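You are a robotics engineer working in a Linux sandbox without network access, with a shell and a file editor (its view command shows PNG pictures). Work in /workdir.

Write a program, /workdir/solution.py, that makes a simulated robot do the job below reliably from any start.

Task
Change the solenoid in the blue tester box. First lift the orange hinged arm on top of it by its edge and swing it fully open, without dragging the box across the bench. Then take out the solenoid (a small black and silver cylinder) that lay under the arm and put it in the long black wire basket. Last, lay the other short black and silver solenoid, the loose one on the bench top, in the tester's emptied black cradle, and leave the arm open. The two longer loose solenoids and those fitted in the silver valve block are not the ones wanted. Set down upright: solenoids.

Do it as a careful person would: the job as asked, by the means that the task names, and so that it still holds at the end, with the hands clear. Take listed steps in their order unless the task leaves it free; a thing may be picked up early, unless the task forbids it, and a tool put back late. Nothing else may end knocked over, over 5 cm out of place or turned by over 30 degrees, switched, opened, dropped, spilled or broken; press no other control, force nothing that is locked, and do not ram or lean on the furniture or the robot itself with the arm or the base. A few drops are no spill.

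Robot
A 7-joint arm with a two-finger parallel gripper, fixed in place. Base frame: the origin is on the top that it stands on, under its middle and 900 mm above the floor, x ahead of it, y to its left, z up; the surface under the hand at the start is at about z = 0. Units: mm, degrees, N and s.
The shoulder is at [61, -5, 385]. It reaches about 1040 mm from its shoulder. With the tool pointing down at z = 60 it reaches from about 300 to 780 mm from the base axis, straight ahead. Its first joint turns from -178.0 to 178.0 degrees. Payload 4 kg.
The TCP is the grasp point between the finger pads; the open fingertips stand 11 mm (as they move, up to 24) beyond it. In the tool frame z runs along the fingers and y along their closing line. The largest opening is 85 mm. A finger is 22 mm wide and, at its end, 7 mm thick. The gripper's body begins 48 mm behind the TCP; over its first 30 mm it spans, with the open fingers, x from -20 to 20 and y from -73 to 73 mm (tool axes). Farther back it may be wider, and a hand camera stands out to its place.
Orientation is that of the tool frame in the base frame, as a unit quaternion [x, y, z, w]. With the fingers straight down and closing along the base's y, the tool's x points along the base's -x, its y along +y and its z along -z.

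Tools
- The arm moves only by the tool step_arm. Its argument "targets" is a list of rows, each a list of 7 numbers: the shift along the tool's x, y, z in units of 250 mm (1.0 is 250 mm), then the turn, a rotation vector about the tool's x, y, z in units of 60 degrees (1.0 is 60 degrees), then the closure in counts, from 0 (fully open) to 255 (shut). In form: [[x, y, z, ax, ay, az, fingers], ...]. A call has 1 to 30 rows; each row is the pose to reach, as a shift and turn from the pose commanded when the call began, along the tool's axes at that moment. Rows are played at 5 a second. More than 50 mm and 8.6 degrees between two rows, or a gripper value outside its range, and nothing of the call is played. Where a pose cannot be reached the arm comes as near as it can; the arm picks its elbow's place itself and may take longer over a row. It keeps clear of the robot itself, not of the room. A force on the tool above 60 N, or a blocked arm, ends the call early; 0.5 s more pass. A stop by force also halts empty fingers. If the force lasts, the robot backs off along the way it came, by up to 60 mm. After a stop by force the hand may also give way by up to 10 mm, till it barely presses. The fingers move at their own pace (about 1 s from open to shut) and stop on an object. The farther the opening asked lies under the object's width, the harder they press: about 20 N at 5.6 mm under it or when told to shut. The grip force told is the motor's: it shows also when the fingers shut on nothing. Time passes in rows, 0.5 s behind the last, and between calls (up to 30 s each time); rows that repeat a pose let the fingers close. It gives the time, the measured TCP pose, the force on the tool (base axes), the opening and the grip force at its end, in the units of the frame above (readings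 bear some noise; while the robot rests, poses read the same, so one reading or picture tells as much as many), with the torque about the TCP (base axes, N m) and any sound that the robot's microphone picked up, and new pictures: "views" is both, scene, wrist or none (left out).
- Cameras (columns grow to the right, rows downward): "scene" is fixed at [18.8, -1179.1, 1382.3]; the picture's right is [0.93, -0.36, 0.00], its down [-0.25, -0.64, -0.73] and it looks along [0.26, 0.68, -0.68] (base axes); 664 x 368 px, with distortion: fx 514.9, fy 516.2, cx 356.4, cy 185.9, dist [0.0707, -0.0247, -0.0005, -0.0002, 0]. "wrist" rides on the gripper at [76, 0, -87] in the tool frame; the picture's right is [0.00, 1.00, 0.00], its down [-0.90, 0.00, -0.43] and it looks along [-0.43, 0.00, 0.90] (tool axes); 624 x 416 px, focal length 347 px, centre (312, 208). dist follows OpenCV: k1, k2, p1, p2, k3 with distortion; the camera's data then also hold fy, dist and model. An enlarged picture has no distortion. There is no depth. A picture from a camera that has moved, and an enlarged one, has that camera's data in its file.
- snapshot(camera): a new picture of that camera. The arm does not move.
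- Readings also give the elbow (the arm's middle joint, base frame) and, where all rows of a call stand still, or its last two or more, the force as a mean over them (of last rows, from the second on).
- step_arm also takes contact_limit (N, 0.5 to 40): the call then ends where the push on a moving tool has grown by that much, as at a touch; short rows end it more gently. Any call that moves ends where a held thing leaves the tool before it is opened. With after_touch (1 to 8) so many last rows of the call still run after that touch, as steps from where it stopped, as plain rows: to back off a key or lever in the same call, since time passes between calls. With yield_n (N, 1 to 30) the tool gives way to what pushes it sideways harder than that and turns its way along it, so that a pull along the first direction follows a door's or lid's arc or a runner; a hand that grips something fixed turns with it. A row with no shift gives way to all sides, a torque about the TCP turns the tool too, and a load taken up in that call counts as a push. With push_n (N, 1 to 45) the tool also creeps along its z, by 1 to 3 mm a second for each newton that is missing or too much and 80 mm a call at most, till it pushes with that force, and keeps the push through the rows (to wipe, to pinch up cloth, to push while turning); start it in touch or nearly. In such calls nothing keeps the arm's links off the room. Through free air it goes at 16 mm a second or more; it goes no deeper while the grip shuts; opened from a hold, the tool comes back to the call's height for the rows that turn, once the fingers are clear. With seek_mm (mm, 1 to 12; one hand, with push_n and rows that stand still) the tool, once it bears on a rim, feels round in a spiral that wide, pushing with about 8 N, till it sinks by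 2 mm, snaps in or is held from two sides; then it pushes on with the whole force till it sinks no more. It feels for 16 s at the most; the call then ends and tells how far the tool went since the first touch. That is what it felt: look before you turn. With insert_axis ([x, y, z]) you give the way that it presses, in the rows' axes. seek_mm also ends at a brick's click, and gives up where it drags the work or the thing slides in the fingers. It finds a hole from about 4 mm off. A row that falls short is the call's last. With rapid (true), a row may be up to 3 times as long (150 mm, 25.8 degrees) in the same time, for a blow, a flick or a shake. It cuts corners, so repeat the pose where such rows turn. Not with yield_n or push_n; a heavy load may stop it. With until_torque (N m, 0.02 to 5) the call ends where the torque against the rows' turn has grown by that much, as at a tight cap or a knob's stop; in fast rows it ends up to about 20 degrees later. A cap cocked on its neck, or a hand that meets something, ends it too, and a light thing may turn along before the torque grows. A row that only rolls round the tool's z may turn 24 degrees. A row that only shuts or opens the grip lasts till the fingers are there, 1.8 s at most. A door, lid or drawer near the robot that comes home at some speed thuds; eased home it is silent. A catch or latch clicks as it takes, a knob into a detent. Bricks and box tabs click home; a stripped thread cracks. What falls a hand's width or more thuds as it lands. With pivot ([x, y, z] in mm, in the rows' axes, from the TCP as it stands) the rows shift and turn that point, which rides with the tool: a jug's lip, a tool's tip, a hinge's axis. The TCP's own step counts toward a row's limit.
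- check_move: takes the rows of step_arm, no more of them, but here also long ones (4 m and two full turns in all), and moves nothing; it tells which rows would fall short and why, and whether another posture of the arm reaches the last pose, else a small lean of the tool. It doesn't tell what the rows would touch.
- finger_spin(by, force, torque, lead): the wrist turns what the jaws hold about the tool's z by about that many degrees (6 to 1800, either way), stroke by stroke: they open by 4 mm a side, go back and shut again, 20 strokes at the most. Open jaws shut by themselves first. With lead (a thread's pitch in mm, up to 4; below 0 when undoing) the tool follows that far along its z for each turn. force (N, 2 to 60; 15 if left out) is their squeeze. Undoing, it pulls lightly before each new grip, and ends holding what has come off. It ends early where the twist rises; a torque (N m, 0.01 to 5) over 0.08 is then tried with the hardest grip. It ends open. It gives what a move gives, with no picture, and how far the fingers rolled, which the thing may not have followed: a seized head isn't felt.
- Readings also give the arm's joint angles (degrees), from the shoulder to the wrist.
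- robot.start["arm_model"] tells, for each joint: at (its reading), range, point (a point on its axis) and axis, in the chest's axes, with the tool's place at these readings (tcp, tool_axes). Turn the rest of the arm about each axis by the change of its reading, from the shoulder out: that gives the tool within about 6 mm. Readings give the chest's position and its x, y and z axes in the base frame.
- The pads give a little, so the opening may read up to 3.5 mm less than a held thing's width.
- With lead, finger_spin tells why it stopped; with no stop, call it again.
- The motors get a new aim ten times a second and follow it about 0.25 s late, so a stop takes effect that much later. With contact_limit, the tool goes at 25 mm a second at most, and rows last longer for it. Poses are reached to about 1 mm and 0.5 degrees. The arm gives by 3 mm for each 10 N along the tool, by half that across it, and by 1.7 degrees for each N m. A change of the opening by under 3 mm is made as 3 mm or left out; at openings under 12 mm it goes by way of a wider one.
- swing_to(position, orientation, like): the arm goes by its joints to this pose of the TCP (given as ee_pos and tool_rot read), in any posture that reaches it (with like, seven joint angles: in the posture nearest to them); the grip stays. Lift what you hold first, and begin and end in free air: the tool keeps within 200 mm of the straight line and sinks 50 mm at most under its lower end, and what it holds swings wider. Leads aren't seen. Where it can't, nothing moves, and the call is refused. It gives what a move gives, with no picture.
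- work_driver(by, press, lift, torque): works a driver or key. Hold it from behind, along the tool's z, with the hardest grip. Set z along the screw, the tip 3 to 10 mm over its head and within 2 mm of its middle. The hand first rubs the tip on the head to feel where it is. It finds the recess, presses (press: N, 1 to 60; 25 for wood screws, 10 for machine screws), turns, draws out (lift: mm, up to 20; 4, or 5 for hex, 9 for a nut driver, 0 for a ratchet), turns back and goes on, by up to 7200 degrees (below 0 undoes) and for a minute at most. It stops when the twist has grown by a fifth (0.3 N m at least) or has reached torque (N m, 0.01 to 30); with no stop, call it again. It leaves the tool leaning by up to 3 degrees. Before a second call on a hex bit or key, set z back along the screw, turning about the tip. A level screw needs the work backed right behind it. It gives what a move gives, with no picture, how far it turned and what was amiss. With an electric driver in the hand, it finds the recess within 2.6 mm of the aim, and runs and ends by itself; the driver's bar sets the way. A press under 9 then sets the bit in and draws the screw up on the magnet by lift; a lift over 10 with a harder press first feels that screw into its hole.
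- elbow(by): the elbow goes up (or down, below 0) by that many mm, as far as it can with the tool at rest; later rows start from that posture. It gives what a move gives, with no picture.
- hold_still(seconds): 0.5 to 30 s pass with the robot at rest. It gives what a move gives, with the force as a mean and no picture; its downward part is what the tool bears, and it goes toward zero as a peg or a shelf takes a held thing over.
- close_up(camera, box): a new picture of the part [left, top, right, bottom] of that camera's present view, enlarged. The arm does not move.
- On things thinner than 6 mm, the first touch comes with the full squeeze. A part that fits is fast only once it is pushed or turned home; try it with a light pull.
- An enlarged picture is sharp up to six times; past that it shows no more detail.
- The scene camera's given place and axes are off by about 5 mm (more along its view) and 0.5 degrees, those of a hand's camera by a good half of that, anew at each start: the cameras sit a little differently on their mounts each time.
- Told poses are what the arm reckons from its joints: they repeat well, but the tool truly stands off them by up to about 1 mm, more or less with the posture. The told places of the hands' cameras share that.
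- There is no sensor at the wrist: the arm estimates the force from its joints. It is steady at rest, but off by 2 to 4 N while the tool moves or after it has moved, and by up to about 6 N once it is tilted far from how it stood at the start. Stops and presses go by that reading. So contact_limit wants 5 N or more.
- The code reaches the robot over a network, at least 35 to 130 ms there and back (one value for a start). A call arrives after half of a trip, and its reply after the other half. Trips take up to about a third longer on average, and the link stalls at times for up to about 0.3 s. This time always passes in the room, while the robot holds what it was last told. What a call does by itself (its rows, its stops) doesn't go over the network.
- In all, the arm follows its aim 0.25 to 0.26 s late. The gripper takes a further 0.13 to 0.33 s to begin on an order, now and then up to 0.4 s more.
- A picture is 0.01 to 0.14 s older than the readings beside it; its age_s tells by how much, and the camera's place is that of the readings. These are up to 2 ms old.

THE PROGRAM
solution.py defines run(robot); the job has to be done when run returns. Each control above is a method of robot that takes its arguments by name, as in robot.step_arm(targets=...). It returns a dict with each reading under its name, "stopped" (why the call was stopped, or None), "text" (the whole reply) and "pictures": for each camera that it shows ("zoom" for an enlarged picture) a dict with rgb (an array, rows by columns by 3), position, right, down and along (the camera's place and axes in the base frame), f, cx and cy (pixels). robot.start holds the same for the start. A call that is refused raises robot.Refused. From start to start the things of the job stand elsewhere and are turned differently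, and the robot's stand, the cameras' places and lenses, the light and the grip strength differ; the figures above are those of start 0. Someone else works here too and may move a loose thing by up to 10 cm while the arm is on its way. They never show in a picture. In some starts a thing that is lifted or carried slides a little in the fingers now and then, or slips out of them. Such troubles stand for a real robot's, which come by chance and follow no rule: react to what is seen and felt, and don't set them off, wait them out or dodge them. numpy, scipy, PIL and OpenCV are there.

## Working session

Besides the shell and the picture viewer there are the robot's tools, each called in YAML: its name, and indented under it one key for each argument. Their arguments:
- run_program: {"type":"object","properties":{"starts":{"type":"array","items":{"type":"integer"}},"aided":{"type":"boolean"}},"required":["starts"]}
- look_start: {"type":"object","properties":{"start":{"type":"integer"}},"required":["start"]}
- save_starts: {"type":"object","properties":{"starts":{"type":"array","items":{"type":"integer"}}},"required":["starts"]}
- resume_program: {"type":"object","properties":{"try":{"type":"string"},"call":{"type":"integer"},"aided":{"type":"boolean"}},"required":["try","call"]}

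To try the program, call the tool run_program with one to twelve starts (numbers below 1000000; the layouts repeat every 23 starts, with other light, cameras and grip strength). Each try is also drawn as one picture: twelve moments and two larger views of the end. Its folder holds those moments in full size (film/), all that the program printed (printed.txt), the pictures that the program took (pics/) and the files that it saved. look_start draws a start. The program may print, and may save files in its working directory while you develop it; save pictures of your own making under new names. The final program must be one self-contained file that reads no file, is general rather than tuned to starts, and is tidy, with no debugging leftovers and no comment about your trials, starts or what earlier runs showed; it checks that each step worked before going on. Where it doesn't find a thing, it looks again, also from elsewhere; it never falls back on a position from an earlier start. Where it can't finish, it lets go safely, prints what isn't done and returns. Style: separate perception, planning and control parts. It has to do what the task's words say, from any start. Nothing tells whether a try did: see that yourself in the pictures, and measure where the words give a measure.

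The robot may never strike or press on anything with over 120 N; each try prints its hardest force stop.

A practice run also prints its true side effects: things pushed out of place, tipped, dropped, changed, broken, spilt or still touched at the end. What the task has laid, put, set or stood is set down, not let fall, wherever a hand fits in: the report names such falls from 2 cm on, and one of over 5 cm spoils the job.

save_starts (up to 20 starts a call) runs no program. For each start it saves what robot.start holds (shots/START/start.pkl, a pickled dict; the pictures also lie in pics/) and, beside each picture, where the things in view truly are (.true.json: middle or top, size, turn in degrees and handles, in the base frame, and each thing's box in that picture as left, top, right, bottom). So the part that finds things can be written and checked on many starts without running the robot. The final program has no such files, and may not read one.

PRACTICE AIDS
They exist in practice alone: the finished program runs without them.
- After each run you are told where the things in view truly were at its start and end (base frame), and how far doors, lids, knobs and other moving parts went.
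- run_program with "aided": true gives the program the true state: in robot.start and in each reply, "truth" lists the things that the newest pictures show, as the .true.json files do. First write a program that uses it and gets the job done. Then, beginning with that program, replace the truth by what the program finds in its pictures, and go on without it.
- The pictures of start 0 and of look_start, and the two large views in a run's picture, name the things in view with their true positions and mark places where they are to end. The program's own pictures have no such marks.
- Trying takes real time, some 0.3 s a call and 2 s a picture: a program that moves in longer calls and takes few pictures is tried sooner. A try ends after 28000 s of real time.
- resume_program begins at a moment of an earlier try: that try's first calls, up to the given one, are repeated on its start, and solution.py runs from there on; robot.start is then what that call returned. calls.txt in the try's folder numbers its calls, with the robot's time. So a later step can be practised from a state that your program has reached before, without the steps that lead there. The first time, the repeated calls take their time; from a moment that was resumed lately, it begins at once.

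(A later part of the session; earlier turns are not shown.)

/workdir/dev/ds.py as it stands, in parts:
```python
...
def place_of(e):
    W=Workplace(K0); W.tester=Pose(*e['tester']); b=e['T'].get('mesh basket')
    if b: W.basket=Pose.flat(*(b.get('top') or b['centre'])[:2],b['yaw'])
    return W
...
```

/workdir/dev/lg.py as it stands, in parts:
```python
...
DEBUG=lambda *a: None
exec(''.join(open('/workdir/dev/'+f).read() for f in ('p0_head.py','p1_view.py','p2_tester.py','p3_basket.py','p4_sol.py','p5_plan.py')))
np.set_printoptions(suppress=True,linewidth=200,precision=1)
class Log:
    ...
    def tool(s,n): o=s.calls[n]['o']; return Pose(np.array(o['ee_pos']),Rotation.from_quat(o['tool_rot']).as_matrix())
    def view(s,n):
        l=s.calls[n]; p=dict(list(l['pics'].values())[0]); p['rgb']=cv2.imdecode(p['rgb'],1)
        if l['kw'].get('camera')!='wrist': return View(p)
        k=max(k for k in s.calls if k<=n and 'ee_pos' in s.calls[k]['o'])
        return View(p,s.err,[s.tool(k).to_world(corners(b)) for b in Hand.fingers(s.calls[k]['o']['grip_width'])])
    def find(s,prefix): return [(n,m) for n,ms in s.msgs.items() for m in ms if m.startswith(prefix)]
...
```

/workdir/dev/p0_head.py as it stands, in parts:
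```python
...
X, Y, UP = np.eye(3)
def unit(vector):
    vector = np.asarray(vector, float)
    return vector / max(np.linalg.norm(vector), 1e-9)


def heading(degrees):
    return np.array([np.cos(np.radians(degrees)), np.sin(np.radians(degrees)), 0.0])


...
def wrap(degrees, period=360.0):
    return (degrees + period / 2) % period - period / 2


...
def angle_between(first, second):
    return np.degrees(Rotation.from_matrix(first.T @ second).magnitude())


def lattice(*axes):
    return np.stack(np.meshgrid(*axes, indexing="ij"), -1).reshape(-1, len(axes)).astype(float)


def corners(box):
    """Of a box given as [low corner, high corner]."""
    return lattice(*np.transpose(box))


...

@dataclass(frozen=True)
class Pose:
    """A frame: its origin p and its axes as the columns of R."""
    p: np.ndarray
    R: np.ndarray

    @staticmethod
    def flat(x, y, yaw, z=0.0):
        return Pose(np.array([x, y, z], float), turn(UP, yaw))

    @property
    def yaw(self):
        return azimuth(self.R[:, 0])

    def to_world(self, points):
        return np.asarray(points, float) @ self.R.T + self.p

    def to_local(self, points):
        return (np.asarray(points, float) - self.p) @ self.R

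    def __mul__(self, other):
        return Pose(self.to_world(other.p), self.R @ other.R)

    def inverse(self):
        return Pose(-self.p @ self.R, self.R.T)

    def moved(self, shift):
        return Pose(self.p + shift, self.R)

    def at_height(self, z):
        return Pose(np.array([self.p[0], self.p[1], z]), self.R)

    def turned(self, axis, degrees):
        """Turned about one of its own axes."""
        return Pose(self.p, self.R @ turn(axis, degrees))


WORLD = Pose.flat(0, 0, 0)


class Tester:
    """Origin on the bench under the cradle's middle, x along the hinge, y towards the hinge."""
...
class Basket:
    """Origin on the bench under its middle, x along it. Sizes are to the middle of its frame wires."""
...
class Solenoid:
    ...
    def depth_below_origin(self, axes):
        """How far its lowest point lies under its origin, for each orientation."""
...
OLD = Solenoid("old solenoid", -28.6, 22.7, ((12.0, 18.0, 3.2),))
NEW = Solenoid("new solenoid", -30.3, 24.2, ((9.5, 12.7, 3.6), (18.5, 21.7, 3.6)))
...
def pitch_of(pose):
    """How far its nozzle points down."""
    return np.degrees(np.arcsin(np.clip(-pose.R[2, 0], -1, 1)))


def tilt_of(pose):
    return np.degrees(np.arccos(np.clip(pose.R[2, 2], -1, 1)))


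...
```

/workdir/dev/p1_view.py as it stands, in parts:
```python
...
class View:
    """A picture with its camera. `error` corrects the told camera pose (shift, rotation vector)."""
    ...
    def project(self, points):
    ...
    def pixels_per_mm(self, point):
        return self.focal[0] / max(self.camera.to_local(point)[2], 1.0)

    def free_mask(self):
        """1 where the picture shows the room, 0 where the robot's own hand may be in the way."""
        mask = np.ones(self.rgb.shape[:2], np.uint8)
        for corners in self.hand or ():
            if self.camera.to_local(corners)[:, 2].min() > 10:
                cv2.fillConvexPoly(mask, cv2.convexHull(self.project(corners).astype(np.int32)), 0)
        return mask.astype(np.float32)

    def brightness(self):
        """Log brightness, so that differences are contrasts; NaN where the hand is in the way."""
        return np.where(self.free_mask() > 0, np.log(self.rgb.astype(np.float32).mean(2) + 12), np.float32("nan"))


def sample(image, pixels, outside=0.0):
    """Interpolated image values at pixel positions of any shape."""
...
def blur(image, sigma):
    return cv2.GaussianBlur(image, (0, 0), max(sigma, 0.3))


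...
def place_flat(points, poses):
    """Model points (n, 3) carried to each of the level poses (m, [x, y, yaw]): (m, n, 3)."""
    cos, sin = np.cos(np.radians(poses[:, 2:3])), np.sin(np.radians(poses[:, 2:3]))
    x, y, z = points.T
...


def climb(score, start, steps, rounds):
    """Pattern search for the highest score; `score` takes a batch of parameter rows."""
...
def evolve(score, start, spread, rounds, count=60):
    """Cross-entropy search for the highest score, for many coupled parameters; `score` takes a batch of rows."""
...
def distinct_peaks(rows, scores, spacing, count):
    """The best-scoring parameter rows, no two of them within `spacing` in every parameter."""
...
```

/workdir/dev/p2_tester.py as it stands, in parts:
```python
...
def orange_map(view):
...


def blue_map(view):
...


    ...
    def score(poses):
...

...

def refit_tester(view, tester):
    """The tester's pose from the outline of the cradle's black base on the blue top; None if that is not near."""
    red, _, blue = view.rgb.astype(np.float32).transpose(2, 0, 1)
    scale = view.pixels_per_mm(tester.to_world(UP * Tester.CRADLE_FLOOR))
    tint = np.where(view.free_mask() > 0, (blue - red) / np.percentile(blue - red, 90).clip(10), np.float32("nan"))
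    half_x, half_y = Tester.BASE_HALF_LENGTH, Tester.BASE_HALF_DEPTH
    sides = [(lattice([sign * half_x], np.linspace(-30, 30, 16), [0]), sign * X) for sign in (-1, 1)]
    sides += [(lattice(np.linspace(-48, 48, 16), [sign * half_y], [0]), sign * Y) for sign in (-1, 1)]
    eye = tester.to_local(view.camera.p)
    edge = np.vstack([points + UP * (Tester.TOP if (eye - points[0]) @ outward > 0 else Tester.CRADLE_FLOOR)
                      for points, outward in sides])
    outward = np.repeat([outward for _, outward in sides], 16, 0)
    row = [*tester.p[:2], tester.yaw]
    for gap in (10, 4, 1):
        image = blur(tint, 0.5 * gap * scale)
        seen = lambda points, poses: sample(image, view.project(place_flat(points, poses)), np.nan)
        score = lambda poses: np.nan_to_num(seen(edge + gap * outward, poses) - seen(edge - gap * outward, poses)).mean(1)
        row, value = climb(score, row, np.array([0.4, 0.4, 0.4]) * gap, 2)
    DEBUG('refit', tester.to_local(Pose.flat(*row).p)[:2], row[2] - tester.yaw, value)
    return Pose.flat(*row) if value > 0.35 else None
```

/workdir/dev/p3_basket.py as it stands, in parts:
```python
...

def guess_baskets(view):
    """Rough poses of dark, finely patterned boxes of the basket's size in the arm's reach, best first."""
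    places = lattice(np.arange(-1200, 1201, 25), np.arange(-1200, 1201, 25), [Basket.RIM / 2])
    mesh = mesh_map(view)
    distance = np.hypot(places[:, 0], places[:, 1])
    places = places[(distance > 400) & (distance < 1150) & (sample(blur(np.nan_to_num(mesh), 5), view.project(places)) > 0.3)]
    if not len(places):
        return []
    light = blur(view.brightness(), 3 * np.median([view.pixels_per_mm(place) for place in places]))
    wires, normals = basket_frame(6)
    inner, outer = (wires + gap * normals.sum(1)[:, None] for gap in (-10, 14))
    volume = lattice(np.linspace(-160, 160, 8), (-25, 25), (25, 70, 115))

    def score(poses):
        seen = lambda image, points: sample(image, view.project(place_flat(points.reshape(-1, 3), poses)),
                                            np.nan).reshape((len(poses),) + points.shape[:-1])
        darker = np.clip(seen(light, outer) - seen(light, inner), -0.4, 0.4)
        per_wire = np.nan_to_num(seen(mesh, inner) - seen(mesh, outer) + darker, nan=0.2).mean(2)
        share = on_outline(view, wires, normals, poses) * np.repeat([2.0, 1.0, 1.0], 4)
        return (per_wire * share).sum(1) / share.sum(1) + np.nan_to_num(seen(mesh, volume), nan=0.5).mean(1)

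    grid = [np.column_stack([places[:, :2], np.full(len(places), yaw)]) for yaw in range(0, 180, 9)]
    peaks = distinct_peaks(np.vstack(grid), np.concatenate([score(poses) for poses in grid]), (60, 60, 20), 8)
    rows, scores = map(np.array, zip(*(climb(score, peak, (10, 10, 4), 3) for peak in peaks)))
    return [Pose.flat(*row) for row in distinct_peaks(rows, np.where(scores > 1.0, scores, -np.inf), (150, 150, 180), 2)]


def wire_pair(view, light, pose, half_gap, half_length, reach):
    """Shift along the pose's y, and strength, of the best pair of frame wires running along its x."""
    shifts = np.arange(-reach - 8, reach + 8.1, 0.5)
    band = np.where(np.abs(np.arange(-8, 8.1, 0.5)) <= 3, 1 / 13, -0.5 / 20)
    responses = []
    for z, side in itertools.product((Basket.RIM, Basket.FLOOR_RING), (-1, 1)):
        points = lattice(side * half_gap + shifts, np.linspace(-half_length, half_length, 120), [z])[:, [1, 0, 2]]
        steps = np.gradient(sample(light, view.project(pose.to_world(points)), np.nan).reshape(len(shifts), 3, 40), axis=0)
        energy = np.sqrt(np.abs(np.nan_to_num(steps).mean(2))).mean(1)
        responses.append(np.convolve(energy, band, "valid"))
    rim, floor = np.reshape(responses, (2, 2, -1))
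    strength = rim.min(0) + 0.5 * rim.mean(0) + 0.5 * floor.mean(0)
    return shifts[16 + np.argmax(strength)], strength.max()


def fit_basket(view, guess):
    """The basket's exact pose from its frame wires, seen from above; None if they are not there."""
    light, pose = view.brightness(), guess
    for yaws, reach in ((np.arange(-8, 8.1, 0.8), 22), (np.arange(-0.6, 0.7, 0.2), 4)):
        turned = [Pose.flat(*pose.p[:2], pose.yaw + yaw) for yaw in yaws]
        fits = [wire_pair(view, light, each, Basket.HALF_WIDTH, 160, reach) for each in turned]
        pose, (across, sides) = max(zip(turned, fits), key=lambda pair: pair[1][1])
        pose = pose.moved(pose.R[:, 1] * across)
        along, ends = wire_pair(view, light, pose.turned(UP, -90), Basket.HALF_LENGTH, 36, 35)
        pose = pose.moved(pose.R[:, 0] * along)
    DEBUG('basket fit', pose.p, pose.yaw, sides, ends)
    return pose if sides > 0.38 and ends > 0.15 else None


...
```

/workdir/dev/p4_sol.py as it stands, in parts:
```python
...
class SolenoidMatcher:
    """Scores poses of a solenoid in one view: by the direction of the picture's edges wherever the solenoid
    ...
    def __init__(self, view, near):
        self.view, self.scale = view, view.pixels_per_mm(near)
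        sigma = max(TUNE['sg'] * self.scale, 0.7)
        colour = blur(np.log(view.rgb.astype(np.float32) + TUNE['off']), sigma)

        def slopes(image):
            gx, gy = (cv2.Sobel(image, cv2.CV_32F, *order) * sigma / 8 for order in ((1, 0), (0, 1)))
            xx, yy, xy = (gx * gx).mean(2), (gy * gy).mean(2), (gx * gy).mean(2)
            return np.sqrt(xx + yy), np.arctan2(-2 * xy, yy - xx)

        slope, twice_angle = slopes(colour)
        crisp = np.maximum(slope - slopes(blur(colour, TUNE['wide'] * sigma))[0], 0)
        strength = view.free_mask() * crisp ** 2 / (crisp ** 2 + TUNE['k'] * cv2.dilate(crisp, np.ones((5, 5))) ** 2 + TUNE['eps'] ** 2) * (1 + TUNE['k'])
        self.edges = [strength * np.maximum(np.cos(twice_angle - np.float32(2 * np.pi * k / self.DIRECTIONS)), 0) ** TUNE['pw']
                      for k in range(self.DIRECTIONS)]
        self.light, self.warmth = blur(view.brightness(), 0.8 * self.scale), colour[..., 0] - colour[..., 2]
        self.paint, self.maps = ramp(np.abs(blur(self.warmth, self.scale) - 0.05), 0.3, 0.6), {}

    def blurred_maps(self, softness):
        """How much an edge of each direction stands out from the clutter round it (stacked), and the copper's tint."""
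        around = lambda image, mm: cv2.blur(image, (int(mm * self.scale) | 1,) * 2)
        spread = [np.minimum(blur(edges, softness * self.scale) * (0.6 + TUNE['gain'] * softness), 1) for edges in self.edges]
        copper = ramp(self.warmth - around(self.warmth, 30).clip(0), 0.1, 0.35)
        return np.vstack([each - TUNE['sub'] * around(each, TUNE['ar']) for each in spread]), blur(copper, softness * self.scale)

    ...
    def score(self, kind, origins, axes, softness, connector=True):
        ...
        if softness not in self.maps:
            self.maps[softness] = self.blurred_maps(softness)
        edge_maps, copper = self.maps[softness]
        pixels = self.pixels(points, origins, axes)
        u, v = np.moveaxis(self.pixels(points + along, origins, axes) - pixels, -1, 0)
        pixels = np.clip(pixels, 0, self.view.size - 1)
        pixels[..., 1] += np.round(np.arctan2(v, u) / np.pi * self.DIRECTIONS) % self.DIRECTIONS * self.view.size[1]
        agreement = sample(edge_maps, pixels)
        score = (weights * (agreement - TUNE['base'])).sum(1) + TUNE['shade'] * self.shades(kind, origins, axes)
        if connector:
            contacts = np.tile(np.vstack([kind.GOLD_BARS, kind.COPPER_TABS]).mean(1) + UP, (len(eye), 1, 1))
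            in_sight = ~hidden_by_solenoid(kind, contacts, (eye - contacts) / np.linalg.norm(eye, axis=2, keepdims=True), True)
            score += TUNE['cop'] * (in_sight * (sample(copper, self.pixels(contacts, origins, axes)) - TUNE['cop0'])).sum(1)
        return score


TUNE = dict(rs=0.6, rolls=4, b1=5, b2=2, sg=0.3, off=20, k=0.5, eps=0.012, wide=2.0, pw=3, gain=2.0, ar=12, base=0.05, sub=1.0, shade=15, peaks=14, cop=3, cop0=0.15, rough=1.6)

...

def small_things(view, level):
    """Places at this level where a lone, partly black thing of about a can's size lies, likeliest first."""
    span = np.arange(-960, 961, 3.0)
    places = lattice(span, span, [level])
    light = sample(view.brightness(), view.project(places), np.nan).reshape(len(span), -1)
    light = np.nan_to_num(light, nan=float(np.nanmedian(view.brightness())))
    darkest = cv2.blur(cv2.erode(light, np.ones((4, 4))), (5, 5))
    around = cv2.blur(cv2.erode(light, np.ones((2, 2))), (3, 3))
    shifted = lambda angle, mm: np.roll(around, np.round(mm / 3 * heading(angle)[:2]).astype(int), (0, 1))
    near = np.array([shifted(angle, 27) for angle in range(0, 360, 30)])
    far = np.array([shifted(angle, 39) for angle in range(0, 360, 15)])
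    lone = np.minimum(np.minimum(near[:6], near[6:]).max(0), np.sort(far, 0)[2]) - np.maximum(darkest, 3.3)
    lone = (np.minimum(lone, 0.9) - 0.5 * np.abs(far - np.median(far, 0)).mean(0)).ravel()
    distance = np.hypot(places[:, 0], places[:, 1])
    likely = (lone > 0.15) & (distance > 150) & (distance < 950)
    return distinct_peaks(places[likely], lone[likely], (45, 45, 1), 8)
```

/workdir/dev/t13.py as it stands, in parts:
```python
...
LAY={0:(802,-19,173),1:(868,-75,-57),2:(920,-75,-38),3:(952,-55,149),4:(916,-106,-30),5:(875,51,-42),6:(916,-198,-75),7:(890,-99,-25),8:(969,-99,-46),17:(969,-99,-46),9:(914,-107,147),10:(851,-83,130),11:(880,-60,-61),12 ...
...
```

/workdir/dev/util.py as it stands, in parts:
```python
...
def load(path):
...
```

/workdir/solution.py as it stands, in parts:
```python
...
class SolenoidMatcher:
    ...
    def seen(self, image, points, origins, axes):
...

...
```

View /workdir/m.png

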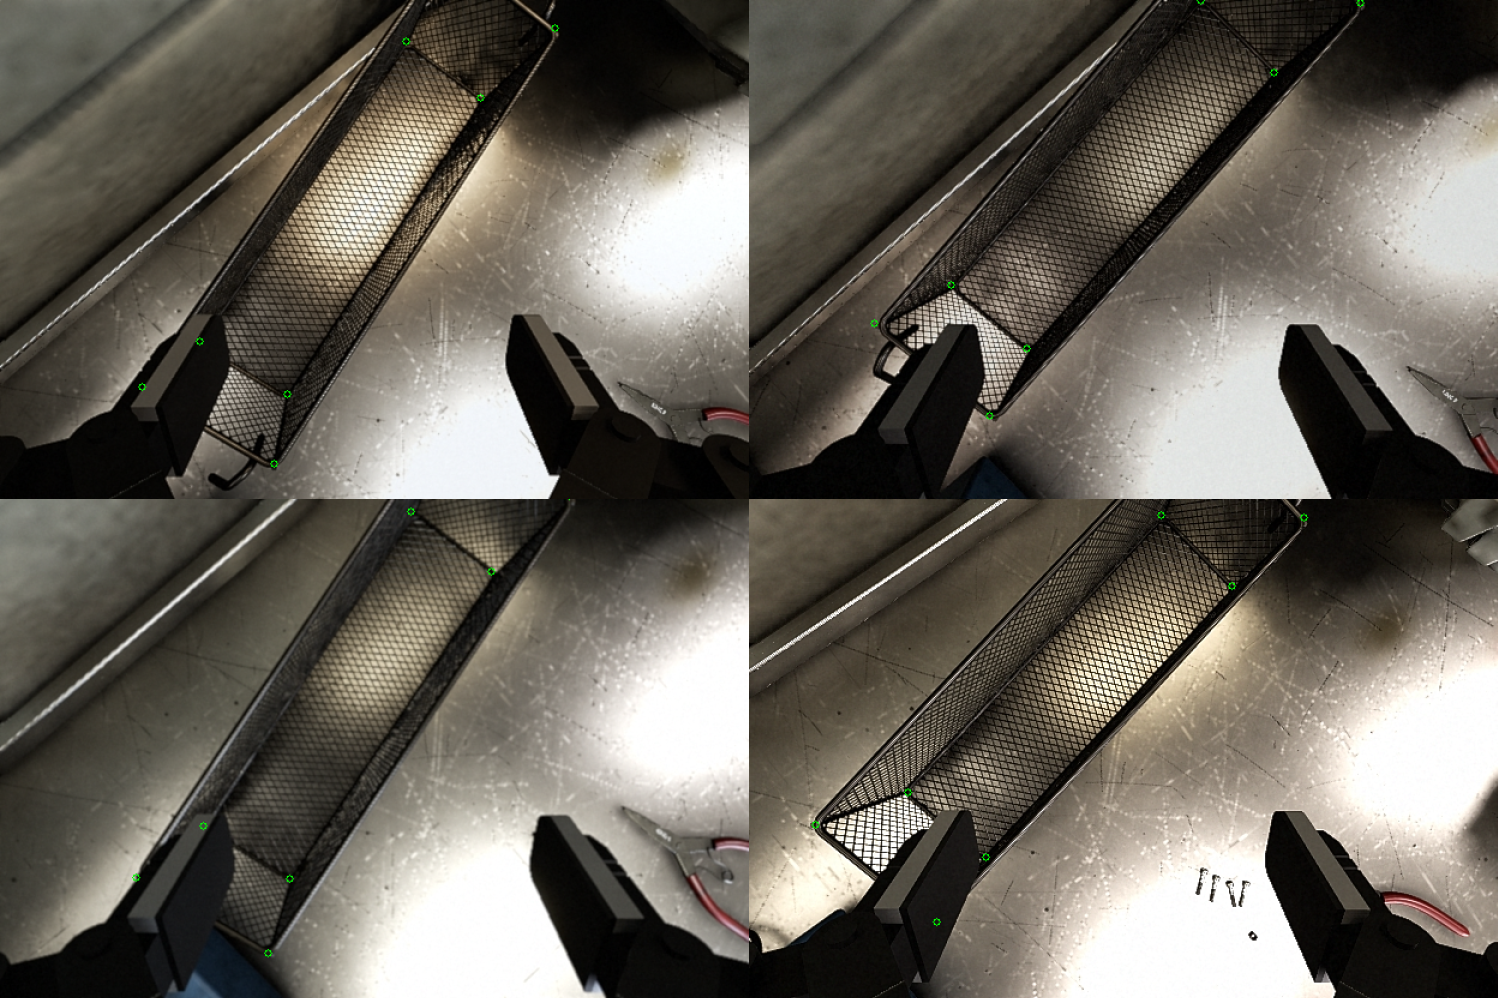

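```bash
cd /workdir/dev; python - <<'EOF'
s=open('p3_basket.py').read()
a=s.index("def wire_pair")
s=s[:a]+'''def frame_wires(view, light, pose, half_gap, half_length, reach):
    """Shift along the pose's y, and strength, of the best fit of the four frame wires that run along its x."""
    shifts = np.arange(-reach - 8, reach + 8.1, 0.5)
    energy = np.zeros(len(shifts))
    for (z, weight), side in itertools.product(((Basket.RIM, 1.0), (Basket.FLOOR_RING, 0.7)), (-1, 1)):
        points = lattice(side * half_gap + shifts, np.linspace(-half_length, half_length, 120), [z])[:, [1, 0, 2]]
        steps = np.gradient(sample(light, view.project(pose.to_world(points)), np.nan).reshape(len(shifts), 3, 40), axis=0)
        energy += weight * np.sqrt(np.abs(np.nansum(steps, 2) / np.isfinite(steps).sum(2).clip(20))).mean(1)
    strength = np.convolve(energy, np.where(np.abs(np.arange(-8, 8.1, 0.5)) <= 3, 1 / 13, -0.5 / 20), "valid")
    return shifts[16 + np.argmax(strength)], strength.max()


def fit_basket(view, guess):
    """The basket's exact pose from its frame wires, seen from above; None if they are not there."""
    light, pose = view.brightness(), guess
    for yaws, reach in ((np.arange(-8, 8.1, 0.8), 25), (np.arange(-0.8, 0.9, 0.2), 4)):
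        turned = [Pose.flat(*pose.p[:2], pose.yaw + yaw) for yaw in yaws]
        fits = [frame_wires(view, light, each, Basket.HALF_WIDTH, 160, reach) for each in turned]
        pose, (across, sides) = max(zip(turned, fits), key=lambda pair: pair[1][1])
        pose = pose.moved(pose.R[:, 1] * across)
        along, ends = frame_wires(view, light, pose.turned(UP, -90), Basket.HALF_LENGTH, 36, 90)
        pose = pose.moved(pose.R[:, 0] * along)
    DEBUG('basket fit', pose.p, pose.yaw, sides, ends)
    return pose if sides > 0.7 and ends > 0.3 else None


def centre_on_rim(view, basket, along):
    """The basket's pose, corrected sideways from a close view of the rim round `along`; None if the rim is not there."""
    across, strength = frame_wires(view, view.brightness(), basket.moved(basket.R[:, 0] * along), Basket.HALF_WIDTH, 80, 7)
    DEBUG('rim', across, strength)
    return basket.moved(basket.R[:, 1] * across) if strength > 0.48 and abs(across) < 6.5 else None


'''
open('p3_basket.py','w').write(s)
EOF
cat > t30.py <<'EOF'
import lg
from lg import *
np.set_printoptions(precision=2)
out=[]
lg.DEBUG=lambda *a: out.append(a)
rng=np.random.default_rng(0)
for run in sorted(glob.glob('/workdir/runs/01[34]*')):
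    L=Log(run.split('/')[-1]); seen=[]
    for n,m in L.find('basket fit'):
        v=L.view(n)
        if any(np.linalg.norm(v.camera.p-c)<30 for c in seen): continue
        seen.append(v.camera.p); t=L.calls[n]['T']['mesh basket']; b=Pose.flat(*(t.get('top') or t['centre'])[:2],t['yaw']); r=[]
        for k in range(4):
            g=Pose.flat(*b.to_world([rng.uniform(-80,80),rng.uniform(-20,20),0])[:2],b.yaw+rng.uniform(-5,5)); fit_basket(v,g); o=out[-1]
            r.append([*b.to_local(o[1])[:2],wrap(o[2]-b.yaw,180),o[3],o[4]])
        neg=[]
        for k in range(4):
            g=Pose.flat(*b.to_world([rng.uniform(-80,80),rng.choice([-1,1])*rng.uniform(50,120),0])[:2],b.yaw+rng.uniform(-20,20)); fit_basket(v,g); neg.append(out[-1][3:5])
        print(run[-11:],n,np.abs(r).max(0)[:3],np.min(r,0)[3:],'neg',np.max(neg,0))
    for n,m in L.find('rim'):
        m=[m for k,m in L.find('basket fit') if k<n][-1].replace('[',' ').replace(']',' ').split(); b=Pose.flat(float(m[2]),float(m[3]),float(m[5]))
        v=L.view(n); t=L.tool(max(k for k in L.calls if k<=n and 'ee_pos' in L.calls[k]['o'])); centre_on_rim(v,b,b.to_local(t.p)[0]); print('   ',out[-1])
EOF
python t30.py
```

```text
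/013_start0 26 [0.37 0.37 0.43] [1.17 1.12] neg [0.58 0.32]
    ('rim', np.float64(0.0), np.float64(0.6626831642699426))
    ('rim', np.float64(0.0), np.float64(0.6761577984161553))
    ('rim', np.float64(-0.5), np.float64(0.6456807131871553))
    ('rim', np.float64(-0.5), np.float64(0.647211644679369))
/013_start1 25 [0.87 0.21 0.65] [1.26 1.2 ] neg [0.65 0.32]
    ('rim', np.float64(0.0), np.float64(0.9335017942831134))
/013_start3 27 [3.26 1.63 0.24] [1.23 0.57] neg [0.69 0.25]
014_start24 30 [0.45 0.73 0.78] [0.93 0.88] neg [0.52 0.23]
014_start25 30 [1.01 1.8  0.33] [1.21 0.64] neg [0.31 0.36]
014_start27 30 [71.22  1.32  0.61] [0.87 0.35] neg [0.59 0.2 ]
014_start27 38 [ 0.17 22.49  0.45] [0.12 0.2 ] neg [0.21 0.19]
014_start27 71 [239.34  19.62  12.91] [0. 0.] neg [0. 0.]
014_start28 30 [0.33 1.74 0.63] [1.11 1.12] neg [0.6  0.39]
014_start32 31 [1.38 0.15 0.57] [1.24 0.68] neg [0.33 0.43]
014_start35 29 [1.97 0.53 0.33] [1.04 1.08] neg [0.53 0.4 ]
014_start38 30 [1.51 1.25 0.34] [1.   1.03] neg [0.54 0.24]
014_start45 30 [2.52 0.54 0.52] [1.43 0.64] neg [0.74 0.4 ]
```

```bash
cd /workdir/dev; cat > t31.py <<'EOF'
from lg import *
np.set_printoptions(precision=2)
for run,ns in (('013_start0',(39,46,52,102)),('013_start1',(37,))):
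    L=Log(run)
    for n in ns:
        m=[m for k,m in L.find('basket fit') if k<n][-1].replace('[',' ').replace(']',' ').split(); b=Pose.flat(float(m[2]),float(m[3]),float(m[5])); v=L.view(n)
        print(run,n,frame_wires(v,v.brightness(),b.turned(UP,-90),Basket.HALF_LENGTH,36,90),[frame_wires(v,v.brightness(),b.moved(b.R[:,0]*d).turned(UP,-90),Basket.HALF_LENGTH,36,40)[1].round(2) for d in (-55,55)])
L=Log('014_start27'); v=L.view(30); b=Pose.flat(915.3,-107.8,149.4)
print([(d,)+tuple(np.round(frame_wires(v,v.brightness(),b.moved(b.R[:,0]*d).turned(UP,-90),Basket.HALF_LENGTH,36,10),2).tolist()) for d in range(-100,101,20)])
EOF
python t31.py; cat t13.py; cat t15.py
```

```text
013_start0 39 (np.float64(1.5), np.float64(0.6856239993293193)) [np.float64(0.25), np.float64(0.21)]
013_start0 46 (np.float64(-0.5), np.float64(0.6836492015787446)) [np.float64(0.22), np.float64(0.25)]
013_start0 52 (np.float64(1.0), np.float64(0.6818705247221296)) [np.float64(0.22), np.float64(0.21)]
013_start0 102 (np.float64(0.0), np.float64(0.6920093284803067)) [np.float64(0.24), np.float64(0.21)]
013_start1 37 (np.float64(-0.5), np.float64(0.520657123980117)) [np.float64(0.19), np.float64(0.36)]
[(-100, 10.0, 0.12), (-80, -10.0, 0.12), (-60, 10.0, 0.19), (-40, -8.5, 0.23), (-20, 0.0, 0.12), (0, 0.0, 0.33), (20, 10.0, 0.08), (40, 7.0, 0.14), (60, 10.0, 0.3), (80, -9.0, 0.35), (100, -4.0, 0.11)]
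import pickle,time,warnings,sys
DEBUG=lambda *a: None
exec(''.join(open('/workdir/dev/'+f).read() for f in ('p0_head.py','p1_view.py','p2_tester.py','p3_basket.py','p4_sol.py','p5_plan.py')))
import json
np.set_printoptions(suppress=True,linewidth=200,precision=1)
LAY={0:(802,-19,173),1:(868,-75,-57),2:(920,-75,-38),3:(952,-55,149),4:(916,-106,-30),5:(875,51,-42),6:(916,-198,-75),7:(890,-99,-25),8:(969,-99,-46),17:(969,-99,-46),9:(914,-107,147),10:(851,-83,130),11:(880,-60,-61),12:(833,-171,-59),13:(914,-174,-30),14:(875,-109,104),15:(875,-100,120),16:(898,-28,-46),18:(956,-143,-35),19:(871,-94,-83),20:(819,-160,122),21:(870,-45,137),22:(779,474,-171)}
def setup(s):
    d=pickle.load(open(f'/workdir/shots/{s}/start.pkl','rb')); K=Kinematics(d)
    T={t['name']:t for t in json.load(open(f'/workdir/shots/{s}/pics/000_scene.true.json'))['things']}
    t=T['tester cradle']; W=Workplace(K); W.tester=Pose.flat(*t['top'][:2],t['yaw']); B=Pose.flat(*LAY[s%23])
    W.basket=B if B.R[:,1]@W.tester.R[:,1]>0 else B.turned(UP,180)
    tool=Pose(np.array(d['ee_pos']),Rotation.from_quat(d['tool_rot']).as_matrix()); mount=tool.inverse()*View(d['pictures']['wrist']).camera
    return K,W,T,mount
if __name__=='__main__':
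    K,W,T,mount=setup(4)
    o,way,sweep=plan_opening(W.tester)
    ns={}; exec(open('lib0.py').read()+open('kin0.py').read(),ns)
    u,v=W.tester.R[:,0],W.tester.R[:,1]; hinge=W.tester.to_world([30,65,113]); Z=UP
    def pose(al,th,d=11,gap=0,g=40):
        al,th=np.radians([al,th]); z=np.sin(th)*v-np.cos(th)*Z; n=np.cos(th)*v+np.sin(th)*Z
        E=hinge-78*(np.cos(al)*v-np.sin(al)*Z)-3*(np.sin(al)*v+np.cos(al)*Z)
        R=ns['rot'](n,22*np.sign(np.cross(z,-u)@n))@ns['frame'](z,u)
        return E+z*d-R[:,2]*ns['ext'](g)+n*(g/2-gap),R
    for k,al in ((0,0),(26,103)):
        p,R=pose(al,np.interp(al,[0,40,106],[30,30,-5])); print(p-sweep[k].p,angle_between(R,sweep[k].R),K.joints(sweep[k]))
    print(Hand.fingertip(51),ns['ext'](51))
    for lean in (0,20):
        for side in (1,-1):
            S=W.tester*Pose(np.array([11,0,91.]),np.eye(3)); t=S*Grip.by_ends(OLD).held(side,lean).inverse(); print(side,lean,np.linalg.det(t.R).round(),W.tester.R.T@t.R[:,0],W.tester.R.T@t.R[:,2],W.tester.to_local(t.p),W.admits(t,Grip.by_ends(OLD)))
from t13 import *
for s in range(23):
    K,W,T,mount=setup(s)
    p=W.plan_opening(0); pt=W.tester.to_world([0,26,116])
    print(s,round(W.basket.yaw),round(W.facing_front(W.basket).yaw),round(K.bearing(W.basket.p)),p is not None and round(angle_between(p[0].R,(W.tester*Fork(22).at(0)).R)),K.reaches(W.overview(pt),*W.calibration_poses(pt),*W.survey_poses()),K.joints(W.view_of(pt,mount)),K.reaches(K.raised(p[-1],p[-1].p[2]+70)), (K.raised(p[-1],p[-1].p[2]+70).p-p[-1].p))
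```

```bash
cd /workdir/dev; python - <<'EOF'
s=open('p2_tester.py').read()
s=s.replace('''def refit_tester(view, tester):
    """The tester's pose from the outline of the cradle's black base on the blue top; None if that is not near."""''','''def refit_tester(view, tester, reach):
    """The tester's pose from the outline of the cradle's black base on the blue top; None if that is not within
    `reach` mm of where it was."""''')
s=s.replace('''    row = [*tester.p[:2], tester.yaw]
    for gap in (10, 4, 1):''','''    span = np.arange(-reach, reach + 1, 5)
    rows = lattice(span, span, np.linspace(-0.25, 0.25, 9) * reach) + [*tester.p[:2], tester.yaw]
    for gap in (8, 4, 1):''')
s=s.replace('''        row, value = climb(score, row, np.array([0.4, 0.4, 0.4]) * gap, 2)
''','''        row, value = climb(score, rows[np.argmax(score(rows))], np.full(3, 0.4 * gap), 2)
        rows = row[None]
''')
open('p2_tester.py','w').write(s)
s=open('p3_basket.py').read()
s=s.replace("    return [Pose.flat(*row) for row in distinct_peaks(rows, np.where(scores","    DEBUG('guesses', rows, scores)\n    return [Pose.flat(*row) for row in distinct_peaks(rows, np.where(scores")
open('p3_basket.py','w').write(s)
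EOF
cat > t32.py <<'EOF'
import lg
from lg import *
np.set_printoptions(precision=2)
out=[]
lg.DEBUG=lambda *a: out.append(a)
rng=np.random.default_rng(0)
for run in sorted(glob.glob('/workdir/runs/01[34]*')):
    L=Log(run.split('/')[-1])
    for n,m in L.find('arm ')[:2]:
        v=L.view(n); r=[]
        for k in range(3):
            g=Pose.flat(*L.tester.to_world([*rng.uniform(-70,70,2),0])[:2],L.tester.yaw+rng.uniform(-20,20)); t0=time.time(); q=refit_tester(v,g,110); dt=time.time()-t0
            r.append([*(L.tester.to_local(q.p)[:2] if q else (99,99)),wrap(q.yaw-L.tester.yaw) if q else 99,out[-1][-1]])
        g=Pose.flat(*L.tester.to_world([40,-30,0])[:2],L.tester.yaw); refit_tester(v,g,10)
        print(run[-11:],m,np.array(r)[np.abs(np.array(r)[:,:2]).sum(1).argmax()],'neg',round(out[-1][-1],2),round(dt,2))
EOF
python t32.py
cat > t33.py <<'EOF'
import lg
from lg import *
from t13 import LAY
out=[]
lg.DEBUG=lambda *a: out.append(a)
for s in range(40):
    d=pickle.load(open(f'/workdir/shots/{s}/start.pkl','rb')); guess_baskets(View(d['pictures']['scene'])); _,rows,sc=out[-1]; dist=np.linalg.norm(rows[:,:2]-LAY[s%23][:2],axis=1)
    print(s,'true %.2f %.0f'%(sc[dist<150].max(initial=0),dist[sc.argmax()]),'false %.2f'%sc[dist>200].max(initial=0),end=' | ')
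EOF
python t33.py
```

```text
/013_start0 arm 2.00 0.95 [-2.54 51.42 -0.66  1.03] neg 0.04 0.14
/013_start0 arm 109.0 0.83 [  0.82 128.32  -1.14   0.67] neg 0.25 0.15
/013_start1 arm 1.00 0.94 [-2.89 50.9  -0.04  0.8 ] neg 0.03 0.16
/013_start1 arm 109.0 0.79 [  0.12 126.86  -0.52   0.47] neg 0.22 0.15
/013_start3 arm 2.00 0.96 [ 2.51 51.55 -0.05  1.58] neg 0.04 0.16
/013_start3 arm 108.0 0.89 [  1.26 129.01  -0.71   0.87] neg 0.24 0.13
014_start24 arm 2.00 0.95 [-2.76 52.05  0.21  1.02] neg 0.04 0.16
014_start25 arm 3.00 0.95 [-3.19 52.58  0.06  1.37] neg 0.04 0.14
014_start27 arm 2.00 0.95 [-3.46 51.03 -0.2   0.93] neg 0.03 0.16
014_start28 arm 5.00 0.94 [-2.9  53.19  0.17  1.33] neg 0.04 0.15
014_start32 arm 5.00 0.93 [-2.08 52.96  0.01  1.47] neg 0.04 0.16
014_start35 arm 2.00 0.95 [-2.62 51.81  0.04  0.95] neg 0.03 0.16
014_start38 arm 2.00 0.95 [-3.26 51.21 -0.26  1.4 ] neg 0.04 0.14
014_start45 arm 4.00 0.94 [ 2.62 53.65 -0.06  1.16] neg 0.04 0.15
0 true 1.78 27 false 1.46 | 1 true 1.91 7 false 1.66 | 2 true 2.09 5 false 0.00 | 3 true 1.87 11 false 1.63 | 4 true 2.02 6 false 1.57 | 5 true 2.08 17 false 1.73 | 6 true 1.80 16 false 1.76 | 7 true 2.08 38 false 1.45 | 8 true 1.88 15 false 1.52 | 9 true 1.95 13 false 1.30 | 10 true 1.98 20 false 1.45 | 11 true 1.92 23 false 1.73 | 12 true 2.00 7 false 1.37 | 13 true 2.03 4 false 1.72 | 14 true 2.17 3 false 1.42 | 15 true 1.80 12 false 1.74 | 16 true 1.77 5 false 1.48 | 17 true 2.02 12 false 1.74 | 18 true 2.00 12 false 1.42 | 19 true 2.09 17 false 1.65 | 20 true 2.11 20 false 1.77 | 21 true 2.13 7 false 1.54 | 22 true 1.37 1576 false 1.67 | 23 true 2.00 10 false 1.68 | 24 true 1.96 10 false 1.61 | 25 true 2.01 11 false 1.26 | 26 true 2.05 18 false 1.61 | 27 true 2.09 12 false 1.61 | 28 true 2.01 18 false 1.51 | 29 true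 1.79 26 false 1.69 | 30 true 1.82 25 false 1.60 | 31 true 2.12 18 false 1.59 | 32 true 1.75 1523 false 1.77 | 33 true 1.71 22 false 1.47 | 34 true 1.95 48 false 1.75 | 35 true 1.96 11 false 1.88 | 36 true 1.97 11 false 1.75 | 37 true 1.86 8 false 1.78 | 38 true 1.89 32 false 1.66 | 39 true 2.06 20 false 1.67 | 
```

```bash
cd /workdir/dev; python - <<'EOF'
s=open('p2_tester.py').read()
a=s.index("def refit_tester")
s=s[:a]+'''def refit_tester(view, tester, reach):
    """The tester's pose from the outline of the cradle's black base on the blue top; None if that is not within
    `reach` mm of where it was."""
    red, _, blue = view.rgb.astype(np.float32).transpose(2, 0, 1)
    scale = view.pixels_per_mm(tester.to_world(UP * Tester.CRADLE_FLOOR))
    tint = (blue - red) / np.median((blue - red)[blue_map(view) > 0.5]).clip(8) if blue_map(view).max() > 0.5 else 0 * red
    tint = np.where((view.free_mask() > 0) & (orange_map(view) < 0.5), tint.clip(0, 1.2), np.float32("nan"))
    half_x, half_y = Tester.BASE_HALF_LENGTH, Tester.BASE_HALF_DEPTH
    sides = [(lattice([sign * half_x], np.linspace(-30, 30, 16), [0]), sign * X) for sign in (-1, 1)]
    sides += [(lattice(np.linspace(-48, 48, 16), [sign * half_y], [0]), sign * Y) for sign in (-1, 1)]
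    eye = tester.to_local(view.camera.p)
    edge = np.vstack([points + UP * (Tester.TOP if (eye - points[0]) @ outward > 0 else Tester.CRADLE_FLOOR)
                      for points, outward in sides])
    outward = np.repeat([outward for _, outward in sides], 16, 0)
    span = np.arange(-reach, reach + 1, 5)
    rows = lattice(span, span, np.linspace(-0.25, 0.25, 9) * reach) + [*tester.p[:2], tester.yaw]
    for gap in (6, 3, 1.5):
        image = blur(tint, 0.3 * gap * scale)
        seen = lambda points, poses: sample(image, view.project(place_flat(points, poses)), np.nan)
        score = lambda poses: np.nan_to_num(seen(edge + gap * outward, poses) - seen(edge - gap * outward, poses)).mean(1)
        row, value = climb(score, rows[np.argmax(score(rows))], np.full(3, 0.4 * gap), 2)
        rows = row[None]
    DEBUG('refit', tester.to_local(Pose.flat(*row).p)[:2], row[2] - tester.yaw, value)
    return Pose.flat(*row) if value > 0.3 else None


'''
open('p2_tester.py','w').write(s)
EOF
cat >> t32.py <<'EOF'
    for n,m in L.find('refit')[:2]:
        v=L.view(n); refit_tester(v,L.tester,10); print('    zoom',m,out[-1][1:])
EOF
python t32.py
```

```text
/013_start0 arm 2.00 0.95 [-0.1   0.15 -0.36  0.34] neg 0.19 0.16
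/013_start0 arm 109.0 0.83 [-0.34  0.73 -0.17  0.72] neg 0.31 0.15
    zoom refit [0.1 -0.1] -0.20 0.54 (array([-0.  , -0.42]), np.float64(-0.32499999999999574), 0.740716814994812)
/013_start1 arm 1.00 0.94 [-0.44 -0.25  0.26  0.31] neg 0.17 0.14
/013_start1 arm 109.0 0.79 [-0.51  0.12 -0.26  0.65] neg 0.28 0.14
    zoom refit [-0.3 0.0] -0.20 0.54 (array([-0.21,  0.21]), np.float64(-0.3500000000000014), 0.757933497428894)
/013_start3 arm 2.00 0.96 [-0.34  0.01  0.05  0.33] neg 0.06 0.14
/013_start3 arm 108.0 0.89 [ 0.69  0.81 -0.03  0.64] neg 0.06 0.14
014_start24 arm 2.00 0.95 [-0.32  0.83 -0.29  0.33] neg 0.17 0.17
014_start25 arm 3.00 0.95 [-0.42  0.17  0.    0.35] neg 0.2 0.19
014_start27 arm 2.00 0.95 [99.  99.  99.   0.3] neg 0.16 0.14
014_start28 arm 5.00 0.94 [-0.43  1.2  -0.22  0.35] neg 0.2 0.17
014_start32 arm 5.00 0.93 [-0.15  0.78  0.01  0.35] neg 0.19 0.15
014_start35 arm 2.00 0.95 [-1.29  0.4   0.22  0.36] neg 0.18 0.19
014_start38 arm 2.00 0.95 [ 0.24  0.12 -0.2   0.33] neg 0.2 0.17
014_start45 arm 4.00 0.94 [-0.21  1.01 -0.01  0.34] neg 0.2 0.15
```

```bash
cd /workdir/dev; mkdir -p bak; cp p*.py bak/; python - <<'EOF'
# ---------------- p2
s=open('p2_tester.py').read()
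s=s.replace('''def refit_tester(view, tester, reach):
    """The tester's pose from the outline of the cradle's black base on the blue top; None if that is not within
    `reach` mm of where it was."""
    red, _, blue = view.rgb.astype(np.float32).transpose(2, 0, 1)
    scale = view.pixels_per_mm(tester.to_world(UP * Tester.CRADLE_FLOOR))
    tint = (blue - red) / np.median((blue - red)[blue_map(view) > 0.5]).clip(8) if blue_map(view).max() > 0.5 else 0 * red
    tint = np.where((view.free_mask() > 0) & (orange_map(view) < 0.5), tint.clip(0, 1.2), np.float32("nan"))
''','''def refit_tester(view, tester):
    """The tester's pose from the outline of the cradle's black base on the blue top; None if that is not near."""
    red, _, blue = view.rgb.astype(np.float32).transpose(2, 0, 1)
    painted = blue_map(view) > 0.5
    if not painted.any():
        return None
    tint = np.clip((blue - red) / np.median((blue - red)[painted]), 0, 1.2)
    tint = np.where((view.free_mask() > 0) & (orange_map(view) < 0.5), tint, np.float32("nan"))
    scale = view.pixels_per_mm(tester.to_world(UP * Tester.CRADLE_FLOOR))
''')
s=s.replace('''    span = np.arange(-reach, reach + 1, 5)
    rows = lattice(span, span, np.linspace(-0.25, 0.25, 9) * reach) + [*tester.p[:2], tester.yaw]
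''','''    rows = lattice(range(-110, 111, 5), range(-110, 111, 5), range(-30, 31, 6)) + [*tester.p[:2], tester.yaw]
''').replace("if value > 0.3 else None","if value > 0.22 else None")
open('p2_tester.py','w').write(s)

# ---------------- p3
s=open('p3_basket.py').read()
s=s.replace('''def guess_baskets(view):
    """Rough poses of dark, finely patterned boxes of the basket's size in the arm's reach, best first."""''','''def guess_baskets(view, near):
    """Rough poses of dark, finely patterned boxes of the basket's size in the arm's reach; best and nearest first."""''')
s=s.replace('''    DEBUG('guesses', rows, scores)
    return [Pose.flat(*row) for row in distinct_peaks(rows, np.where(scores > 1.0, scores, -np.inf), (150, 150, 180), 2)]
''','''    merits = np.where(scores > 1.0, scores - np.linalg.norm(rows[:, :2] - near[:2], axis=1) / 1500, -np.inf)
    return [Pose.flat(*row) for row in distinct_peaks(rows, merits, (150, 150, 180), 2)]
''')
a=s.index("def centre_on_rim")
s=s[:a]+'''def refit_basket(view, basket, hand):
    """The basket's pose, corrected from a close view of the frame round the hand; None if the frame is not there."""
    light, beside_hand = view.brightness(), basket.moved(basket.R[:, 0] * basket.to_local(hand)[0])
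    across, sides = frame_wires(view, light, beside_hand, Basket.HALF_WIDTH, 80, 7)
    along, ends = frame_wires(view, light, basket.turned(UP, -90), Basket.HALF_LENGTH, 36, 100)
    DEBUG('rim', across, sides, along, ends)
    if sides < 0.45 or abs(across) > 6.5:
        return None
    return basket.moved(basket.R @ [along if ends > 0.4 else 0, across, 0])


'''
open('p3_basket.py','w').write(s)

# ---------------- p4
s=open('p4_sol.py').read()
s=s.replace("TUNE['sg'] * self.scale","0.3 * self.scale").replace("+ TUNE['off']","+ 20").replace("TUNE['wide'] * sigma","2 * sigma")
s=s.replace("""        strength = view.free_mask() * crisp ** 2 / (crisp ** 2 + TUNE['k'] * cv2.dilate(crisp, np.ones((5, 5))) ** 2 + TUNE['eps'] ** 2) * (1 + TUNE['k'])
""","""        strength = view.free_mask() * 1.5 * crisp ** 2 / (crisp ** 2 + 0.5 * cv2.dilate(crisp, np.ones((5, 5))) ** 2 + 0.012 ** 2)
""").replace("** TUNE['pw']","** 3").replace("TUNE['gain'] * softness","2 * softness").replace("each - TUNE['sub'] * around(each, TUNE['ar'])","each - around(each, 12)")
s=s.replace("TUNE['base']","0.05").replace("TUNE['shade']","15").replace("TUNE['cop'] *","3 *").replace("TUNE['cop0']","0.15")
a=s.index("TUNE = dict("); b=s.index("def small_things")
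s=s[:a]+'''@dataclass(frozen=True)
class Sighting:
    """A fit of a solenoid to one or more views."""
    kind: Solenoid
    pose: Pose
    score: float
    matchers: tuple
    SURE, LIKELY = 33.0, 26.0

    @property
    def plainly_upright(self):
        return self.score > self.SURE + 5 and tilt_of(self.pose) < 9

    def refined(self, softness, spread=(1, 1, 1, 2, 3, 4), floor=None, connector=True):
        """The best fit near this one. With a floor, the solenoid should rest on or just above that."""
        def score(rows):
            origins, axes = solenoid_poses(rows, self.pose)
            total = np.mean([each.score(self.kind, origins, axes, softness, connector) for each in self.matchers], 0)
            gap = 0 if floor is None else origins[:, 2] - self.kind.depth_below_origin(axes) - floor
            return total - np.maximum(-gap, 0.4 * gap)

        row, value = evolve(score, np.zeros(6), np.multiply(spread, softness), 9)
        origins, axes = solenoid_poses(row[None], self.pose)
        return replace(self, pose=Pose(origins[0], axes[0]), score=value)

    def body_fitted(self, softness, spread):
        """The best fit of the round parts alone: place, heading and pitch."""
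        frame = Pose.flat(*self.pose.p[:2], self.pose.yaw, self.pose.p[2])

        def score(rows):
            total = np.mean([each.score(self.kind, *solenoid_poses(rows, frame), softness, False) for each in self.matchers], 0)
            return total - 0.04 * np.abs(rows[:, 4]) - 0.1 * np.abs(rows[:, 2])

        row, value = evolve(score, [0, 0, 0, 0, pitch_of(self.pose), 0], (*spread, 0), 8, 72)
        origins, axes = solenoid_poses(row[None], frame)
        return replace(self, pose=Pose(origins[0], axes[0]), score=value)

    def roll_fitted(self, floor=None):
        """The best fit at any roll about this one's axis. With a floor, it is moved onto that along the line of sight."""
        rows = lattice((-0.7, 0.7), (-0.6, 0.6), [0], [0], (-7, 0, 7), range(-180, 180, 4))
        scores = sum(each.score(self.kind, *solenoid_poses(rows, self.pose), 0.6) for each in self.matchers)
        fits = []
        for origin, axes in zip(*solenoid_poses(np.array(distinct_peaks(rows, scores, (9, 9, 1, 1, 20, 14), 4)), self.pose)):
            if floor is not None:
                ray = origin - self.matchers[0].view.camera.p
                origin = origin + ray * (floor + self.kind.depth_below_origin(axes) - origin[2]) / ray[2]
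            fits.append(replace(self, pose=Pose(origin, axes)).refined(0.6, (1.2, 1.2, 1.5, 3, 6, 5), floor))
        return best_of([fit.refined(0.4, floor=floor) for fit in best_of(fits, 2)], 1)[0]

    def triangulated(self, matchers):
        """Fitted afresh with these further views, which fix its height and show more of its roll."""
        joint = replace(self, matchers=(*self.matchers, *matchers))
        ray = unit(self.matchers[0].view.camera.p - self.pose.p)
        starts = [replace(joint, pose=self.pose.moved(ray * nearer)) for nearer in (-10, 0, 10, 20, 30)]
        body = best_of([start.body_fitted(0.9, (2, 2, 4, 5, 10)) for start in starts], 1)[0]
        return body.body_fitted(0.6, (0.8, 0.8, 1.5, 2, 4)).roll_fitted()

    def is_the_other_kind(self):
        other = replace(self, kind=OLD if self.kind is NEW else NEW)
        DEBUG('kinds', other.refined(0.7).refined(0.4).score, self.refined(0.4).score)
        return other.refined(0.7).refined(0.4).score > self.refined(0.4).score + 1


def solenoid_poses(rows, frame):
    """Origins and axes for rows of [x, y, z, yaw, pitch, roll] given in a frame."""
    return frame.to_world(rows[:, :3]), frame.R @ Rotation.from_euler("ZYX", rows[:, 3:], degrees=True).as_matrix()


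def best_of(sightings, count):
    """The best few sightings that differ from each other."""
    kept = []
    for new in sorted(sightings, key=lambda sighting: -sighting.score):
        if all(np.linalg.norm(new.pose.p - old.pose.p) > 4 or angle_between(new.pose.R, old.pose.R) > 10 for old in kept):
            kept.append(new)
    return kept[:count]


def spot_solenoids(matcher, kind, places):
    """Rough, level poses of the likeliest solenoids with their origins at any of these places."""
    rows = np.column_stack([np.repeat(places, 30, 0), np.tile(np.arange(0, 360, 12), len(places))])
    ahead = heading(rows[:, 3])
    can, nozzle = (sample(matcher.light, matcher.view.project(rows[:, :3] + x * ahead), np.nan) for x in (-17, 17))
    rows = np.pad(rows[(can < 5.4) & (nozzle > 3.9) & (nozzle > can - 0.3)], ((0, 0), (0, 2)))
    if not len(rows):
        return []

    def in_parts(score, rows):
        return np.concatenate([score(kind, *solenoid_poses(part, WORLD)) for part in np.array_split(rows, len(rows) // 500 + 1)])

    rows = rows[np.argsort(-in_parts(matcher.shades, rows))[:12000]]
    scores = in_parts(functools.partial(matcher.score, softness=1.6, connector=False), rows)
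    return [Pose.flat(*row[[0, 1, 3, 2]]) for row in distinct_peaks(rows, scores, (7, 7, 1, 20, 1, 1), 14)]


def search_solenoid(view, kind, places):
    """The best sighting of a solenoid that rests at one of these places (at its axis's height); None if there is none."""
    matcher = SolenoidMatcher(view, places.mean(0))
    bodies = best_of([Sighting(kind, pose, 0.0, (matcher,)).body_fitted(0.9, (2.5, 2.5, 0, 7, 14))
                      for pose in spot_solenoids(matcher, kind, places)], 5)
    bodies = best_of([body.body_fitted(0.6, (0.8, 0.8, 2, 2.5, 6)) for body in bodies], 2)
    floor_under = lambda point: places[np.argmin(np.linalg.norm(places - point, axis=1)), 2] - kind.RADIUS
    return next(iter(best_of([body.roll_fitted(floor_under(body.pose.p)) for body in bodies], 1)), None)


def shows_black(view, places):
    """Whether a black patch, large enough for part of a can, lies at any of these places."""
    size = int(5 * view.pixels_per_mm(places.mean(0))) | 1
    light = cv2.dilate(np.nan_to_num(view.brightness(), nan=6.0), np.ones((size, size)))
    return sample(light, view.project(places), 6.0).min() < 4.5


'''+s[b:]
s=s.replace('''    def refined(self, softness, spread=(1, 1, 1, 2, 3, 4), floor=None, connector=True):''','''    def refined(self, softness, spread=(1, 1, 1, 2, 3, 4), floor=None):''').replace("origins, axes, softness, connector) for each in self.matchers], 0)","origins, axes, softness) for each in self.matchers], 0)")
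open('p4_sol.py','w').write(s)

s=open('p0_head.py').read()
s=s.replace("    return np.array([np.cos(np.radians(degrees)), np.sin(np.radians(degrees)), 0.0])","    return np.stack([np.cos(np.radians(degrees)), np.sin(np.radians(degrees)), np.zeros_like(degrees)], -1)")
s=s.replace('''def corners(box):''','''def disc(centre, radius, step):
    """Points that fill a level disc, from its middle outwards."""
    span = np.arange(-(radius // step), radius // step + 1) * step
    offsets = lattice(span, span, [0])
    distances = np.linalg.norm(offsets, axis=1)
    return centre + offsets[np.argsort(distances, kind="stable")[:(distances <= radius).sum()]]


def corners(box):''')
open('p0_head.py','w').write(s)
EOF
grep -n TUNE p*.py; cat t14.py
```

```text
from t13 import *
import t13
msgs=[]; t13.DEBUG=lambda *a: msgs.append(a)
for s in range(23):
    K,W,T,mount=setup(s); msgs.clear(); t0=time.time()
    S=W.tester*Pose(np.array([11,0,91.]),np.eye(3)); g=W.plan_grasp_for_basket(OLD,S); t1=time.time()
    v=W.view_of_basket(W.basket,mount)
    L=T['lock-up solenoid']; N=Pose.flat(*L['centre'][:2],L['yaw'],12); h=W.plan_grasp_for_cradle(NEW,N); c,lay=W.plan_laying(h.grip,h.held)
    print(s,[(int(m[1]),m[2].round().astype(int).tolist(),round(float(m[3]),1)) for m in msgs],g and W.admits(g.tool,g.grip),round(t1-t0,1),'view',W.basket.to_local((v*mount).p),'new',K.to_polar(h.tool)[3:].round(),round(c),K.to_polar(lay)[3:].round(),round(time.time()-t1,1),K.reaches(*sum(plan_opening(W.tester)[1:],[])))
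```

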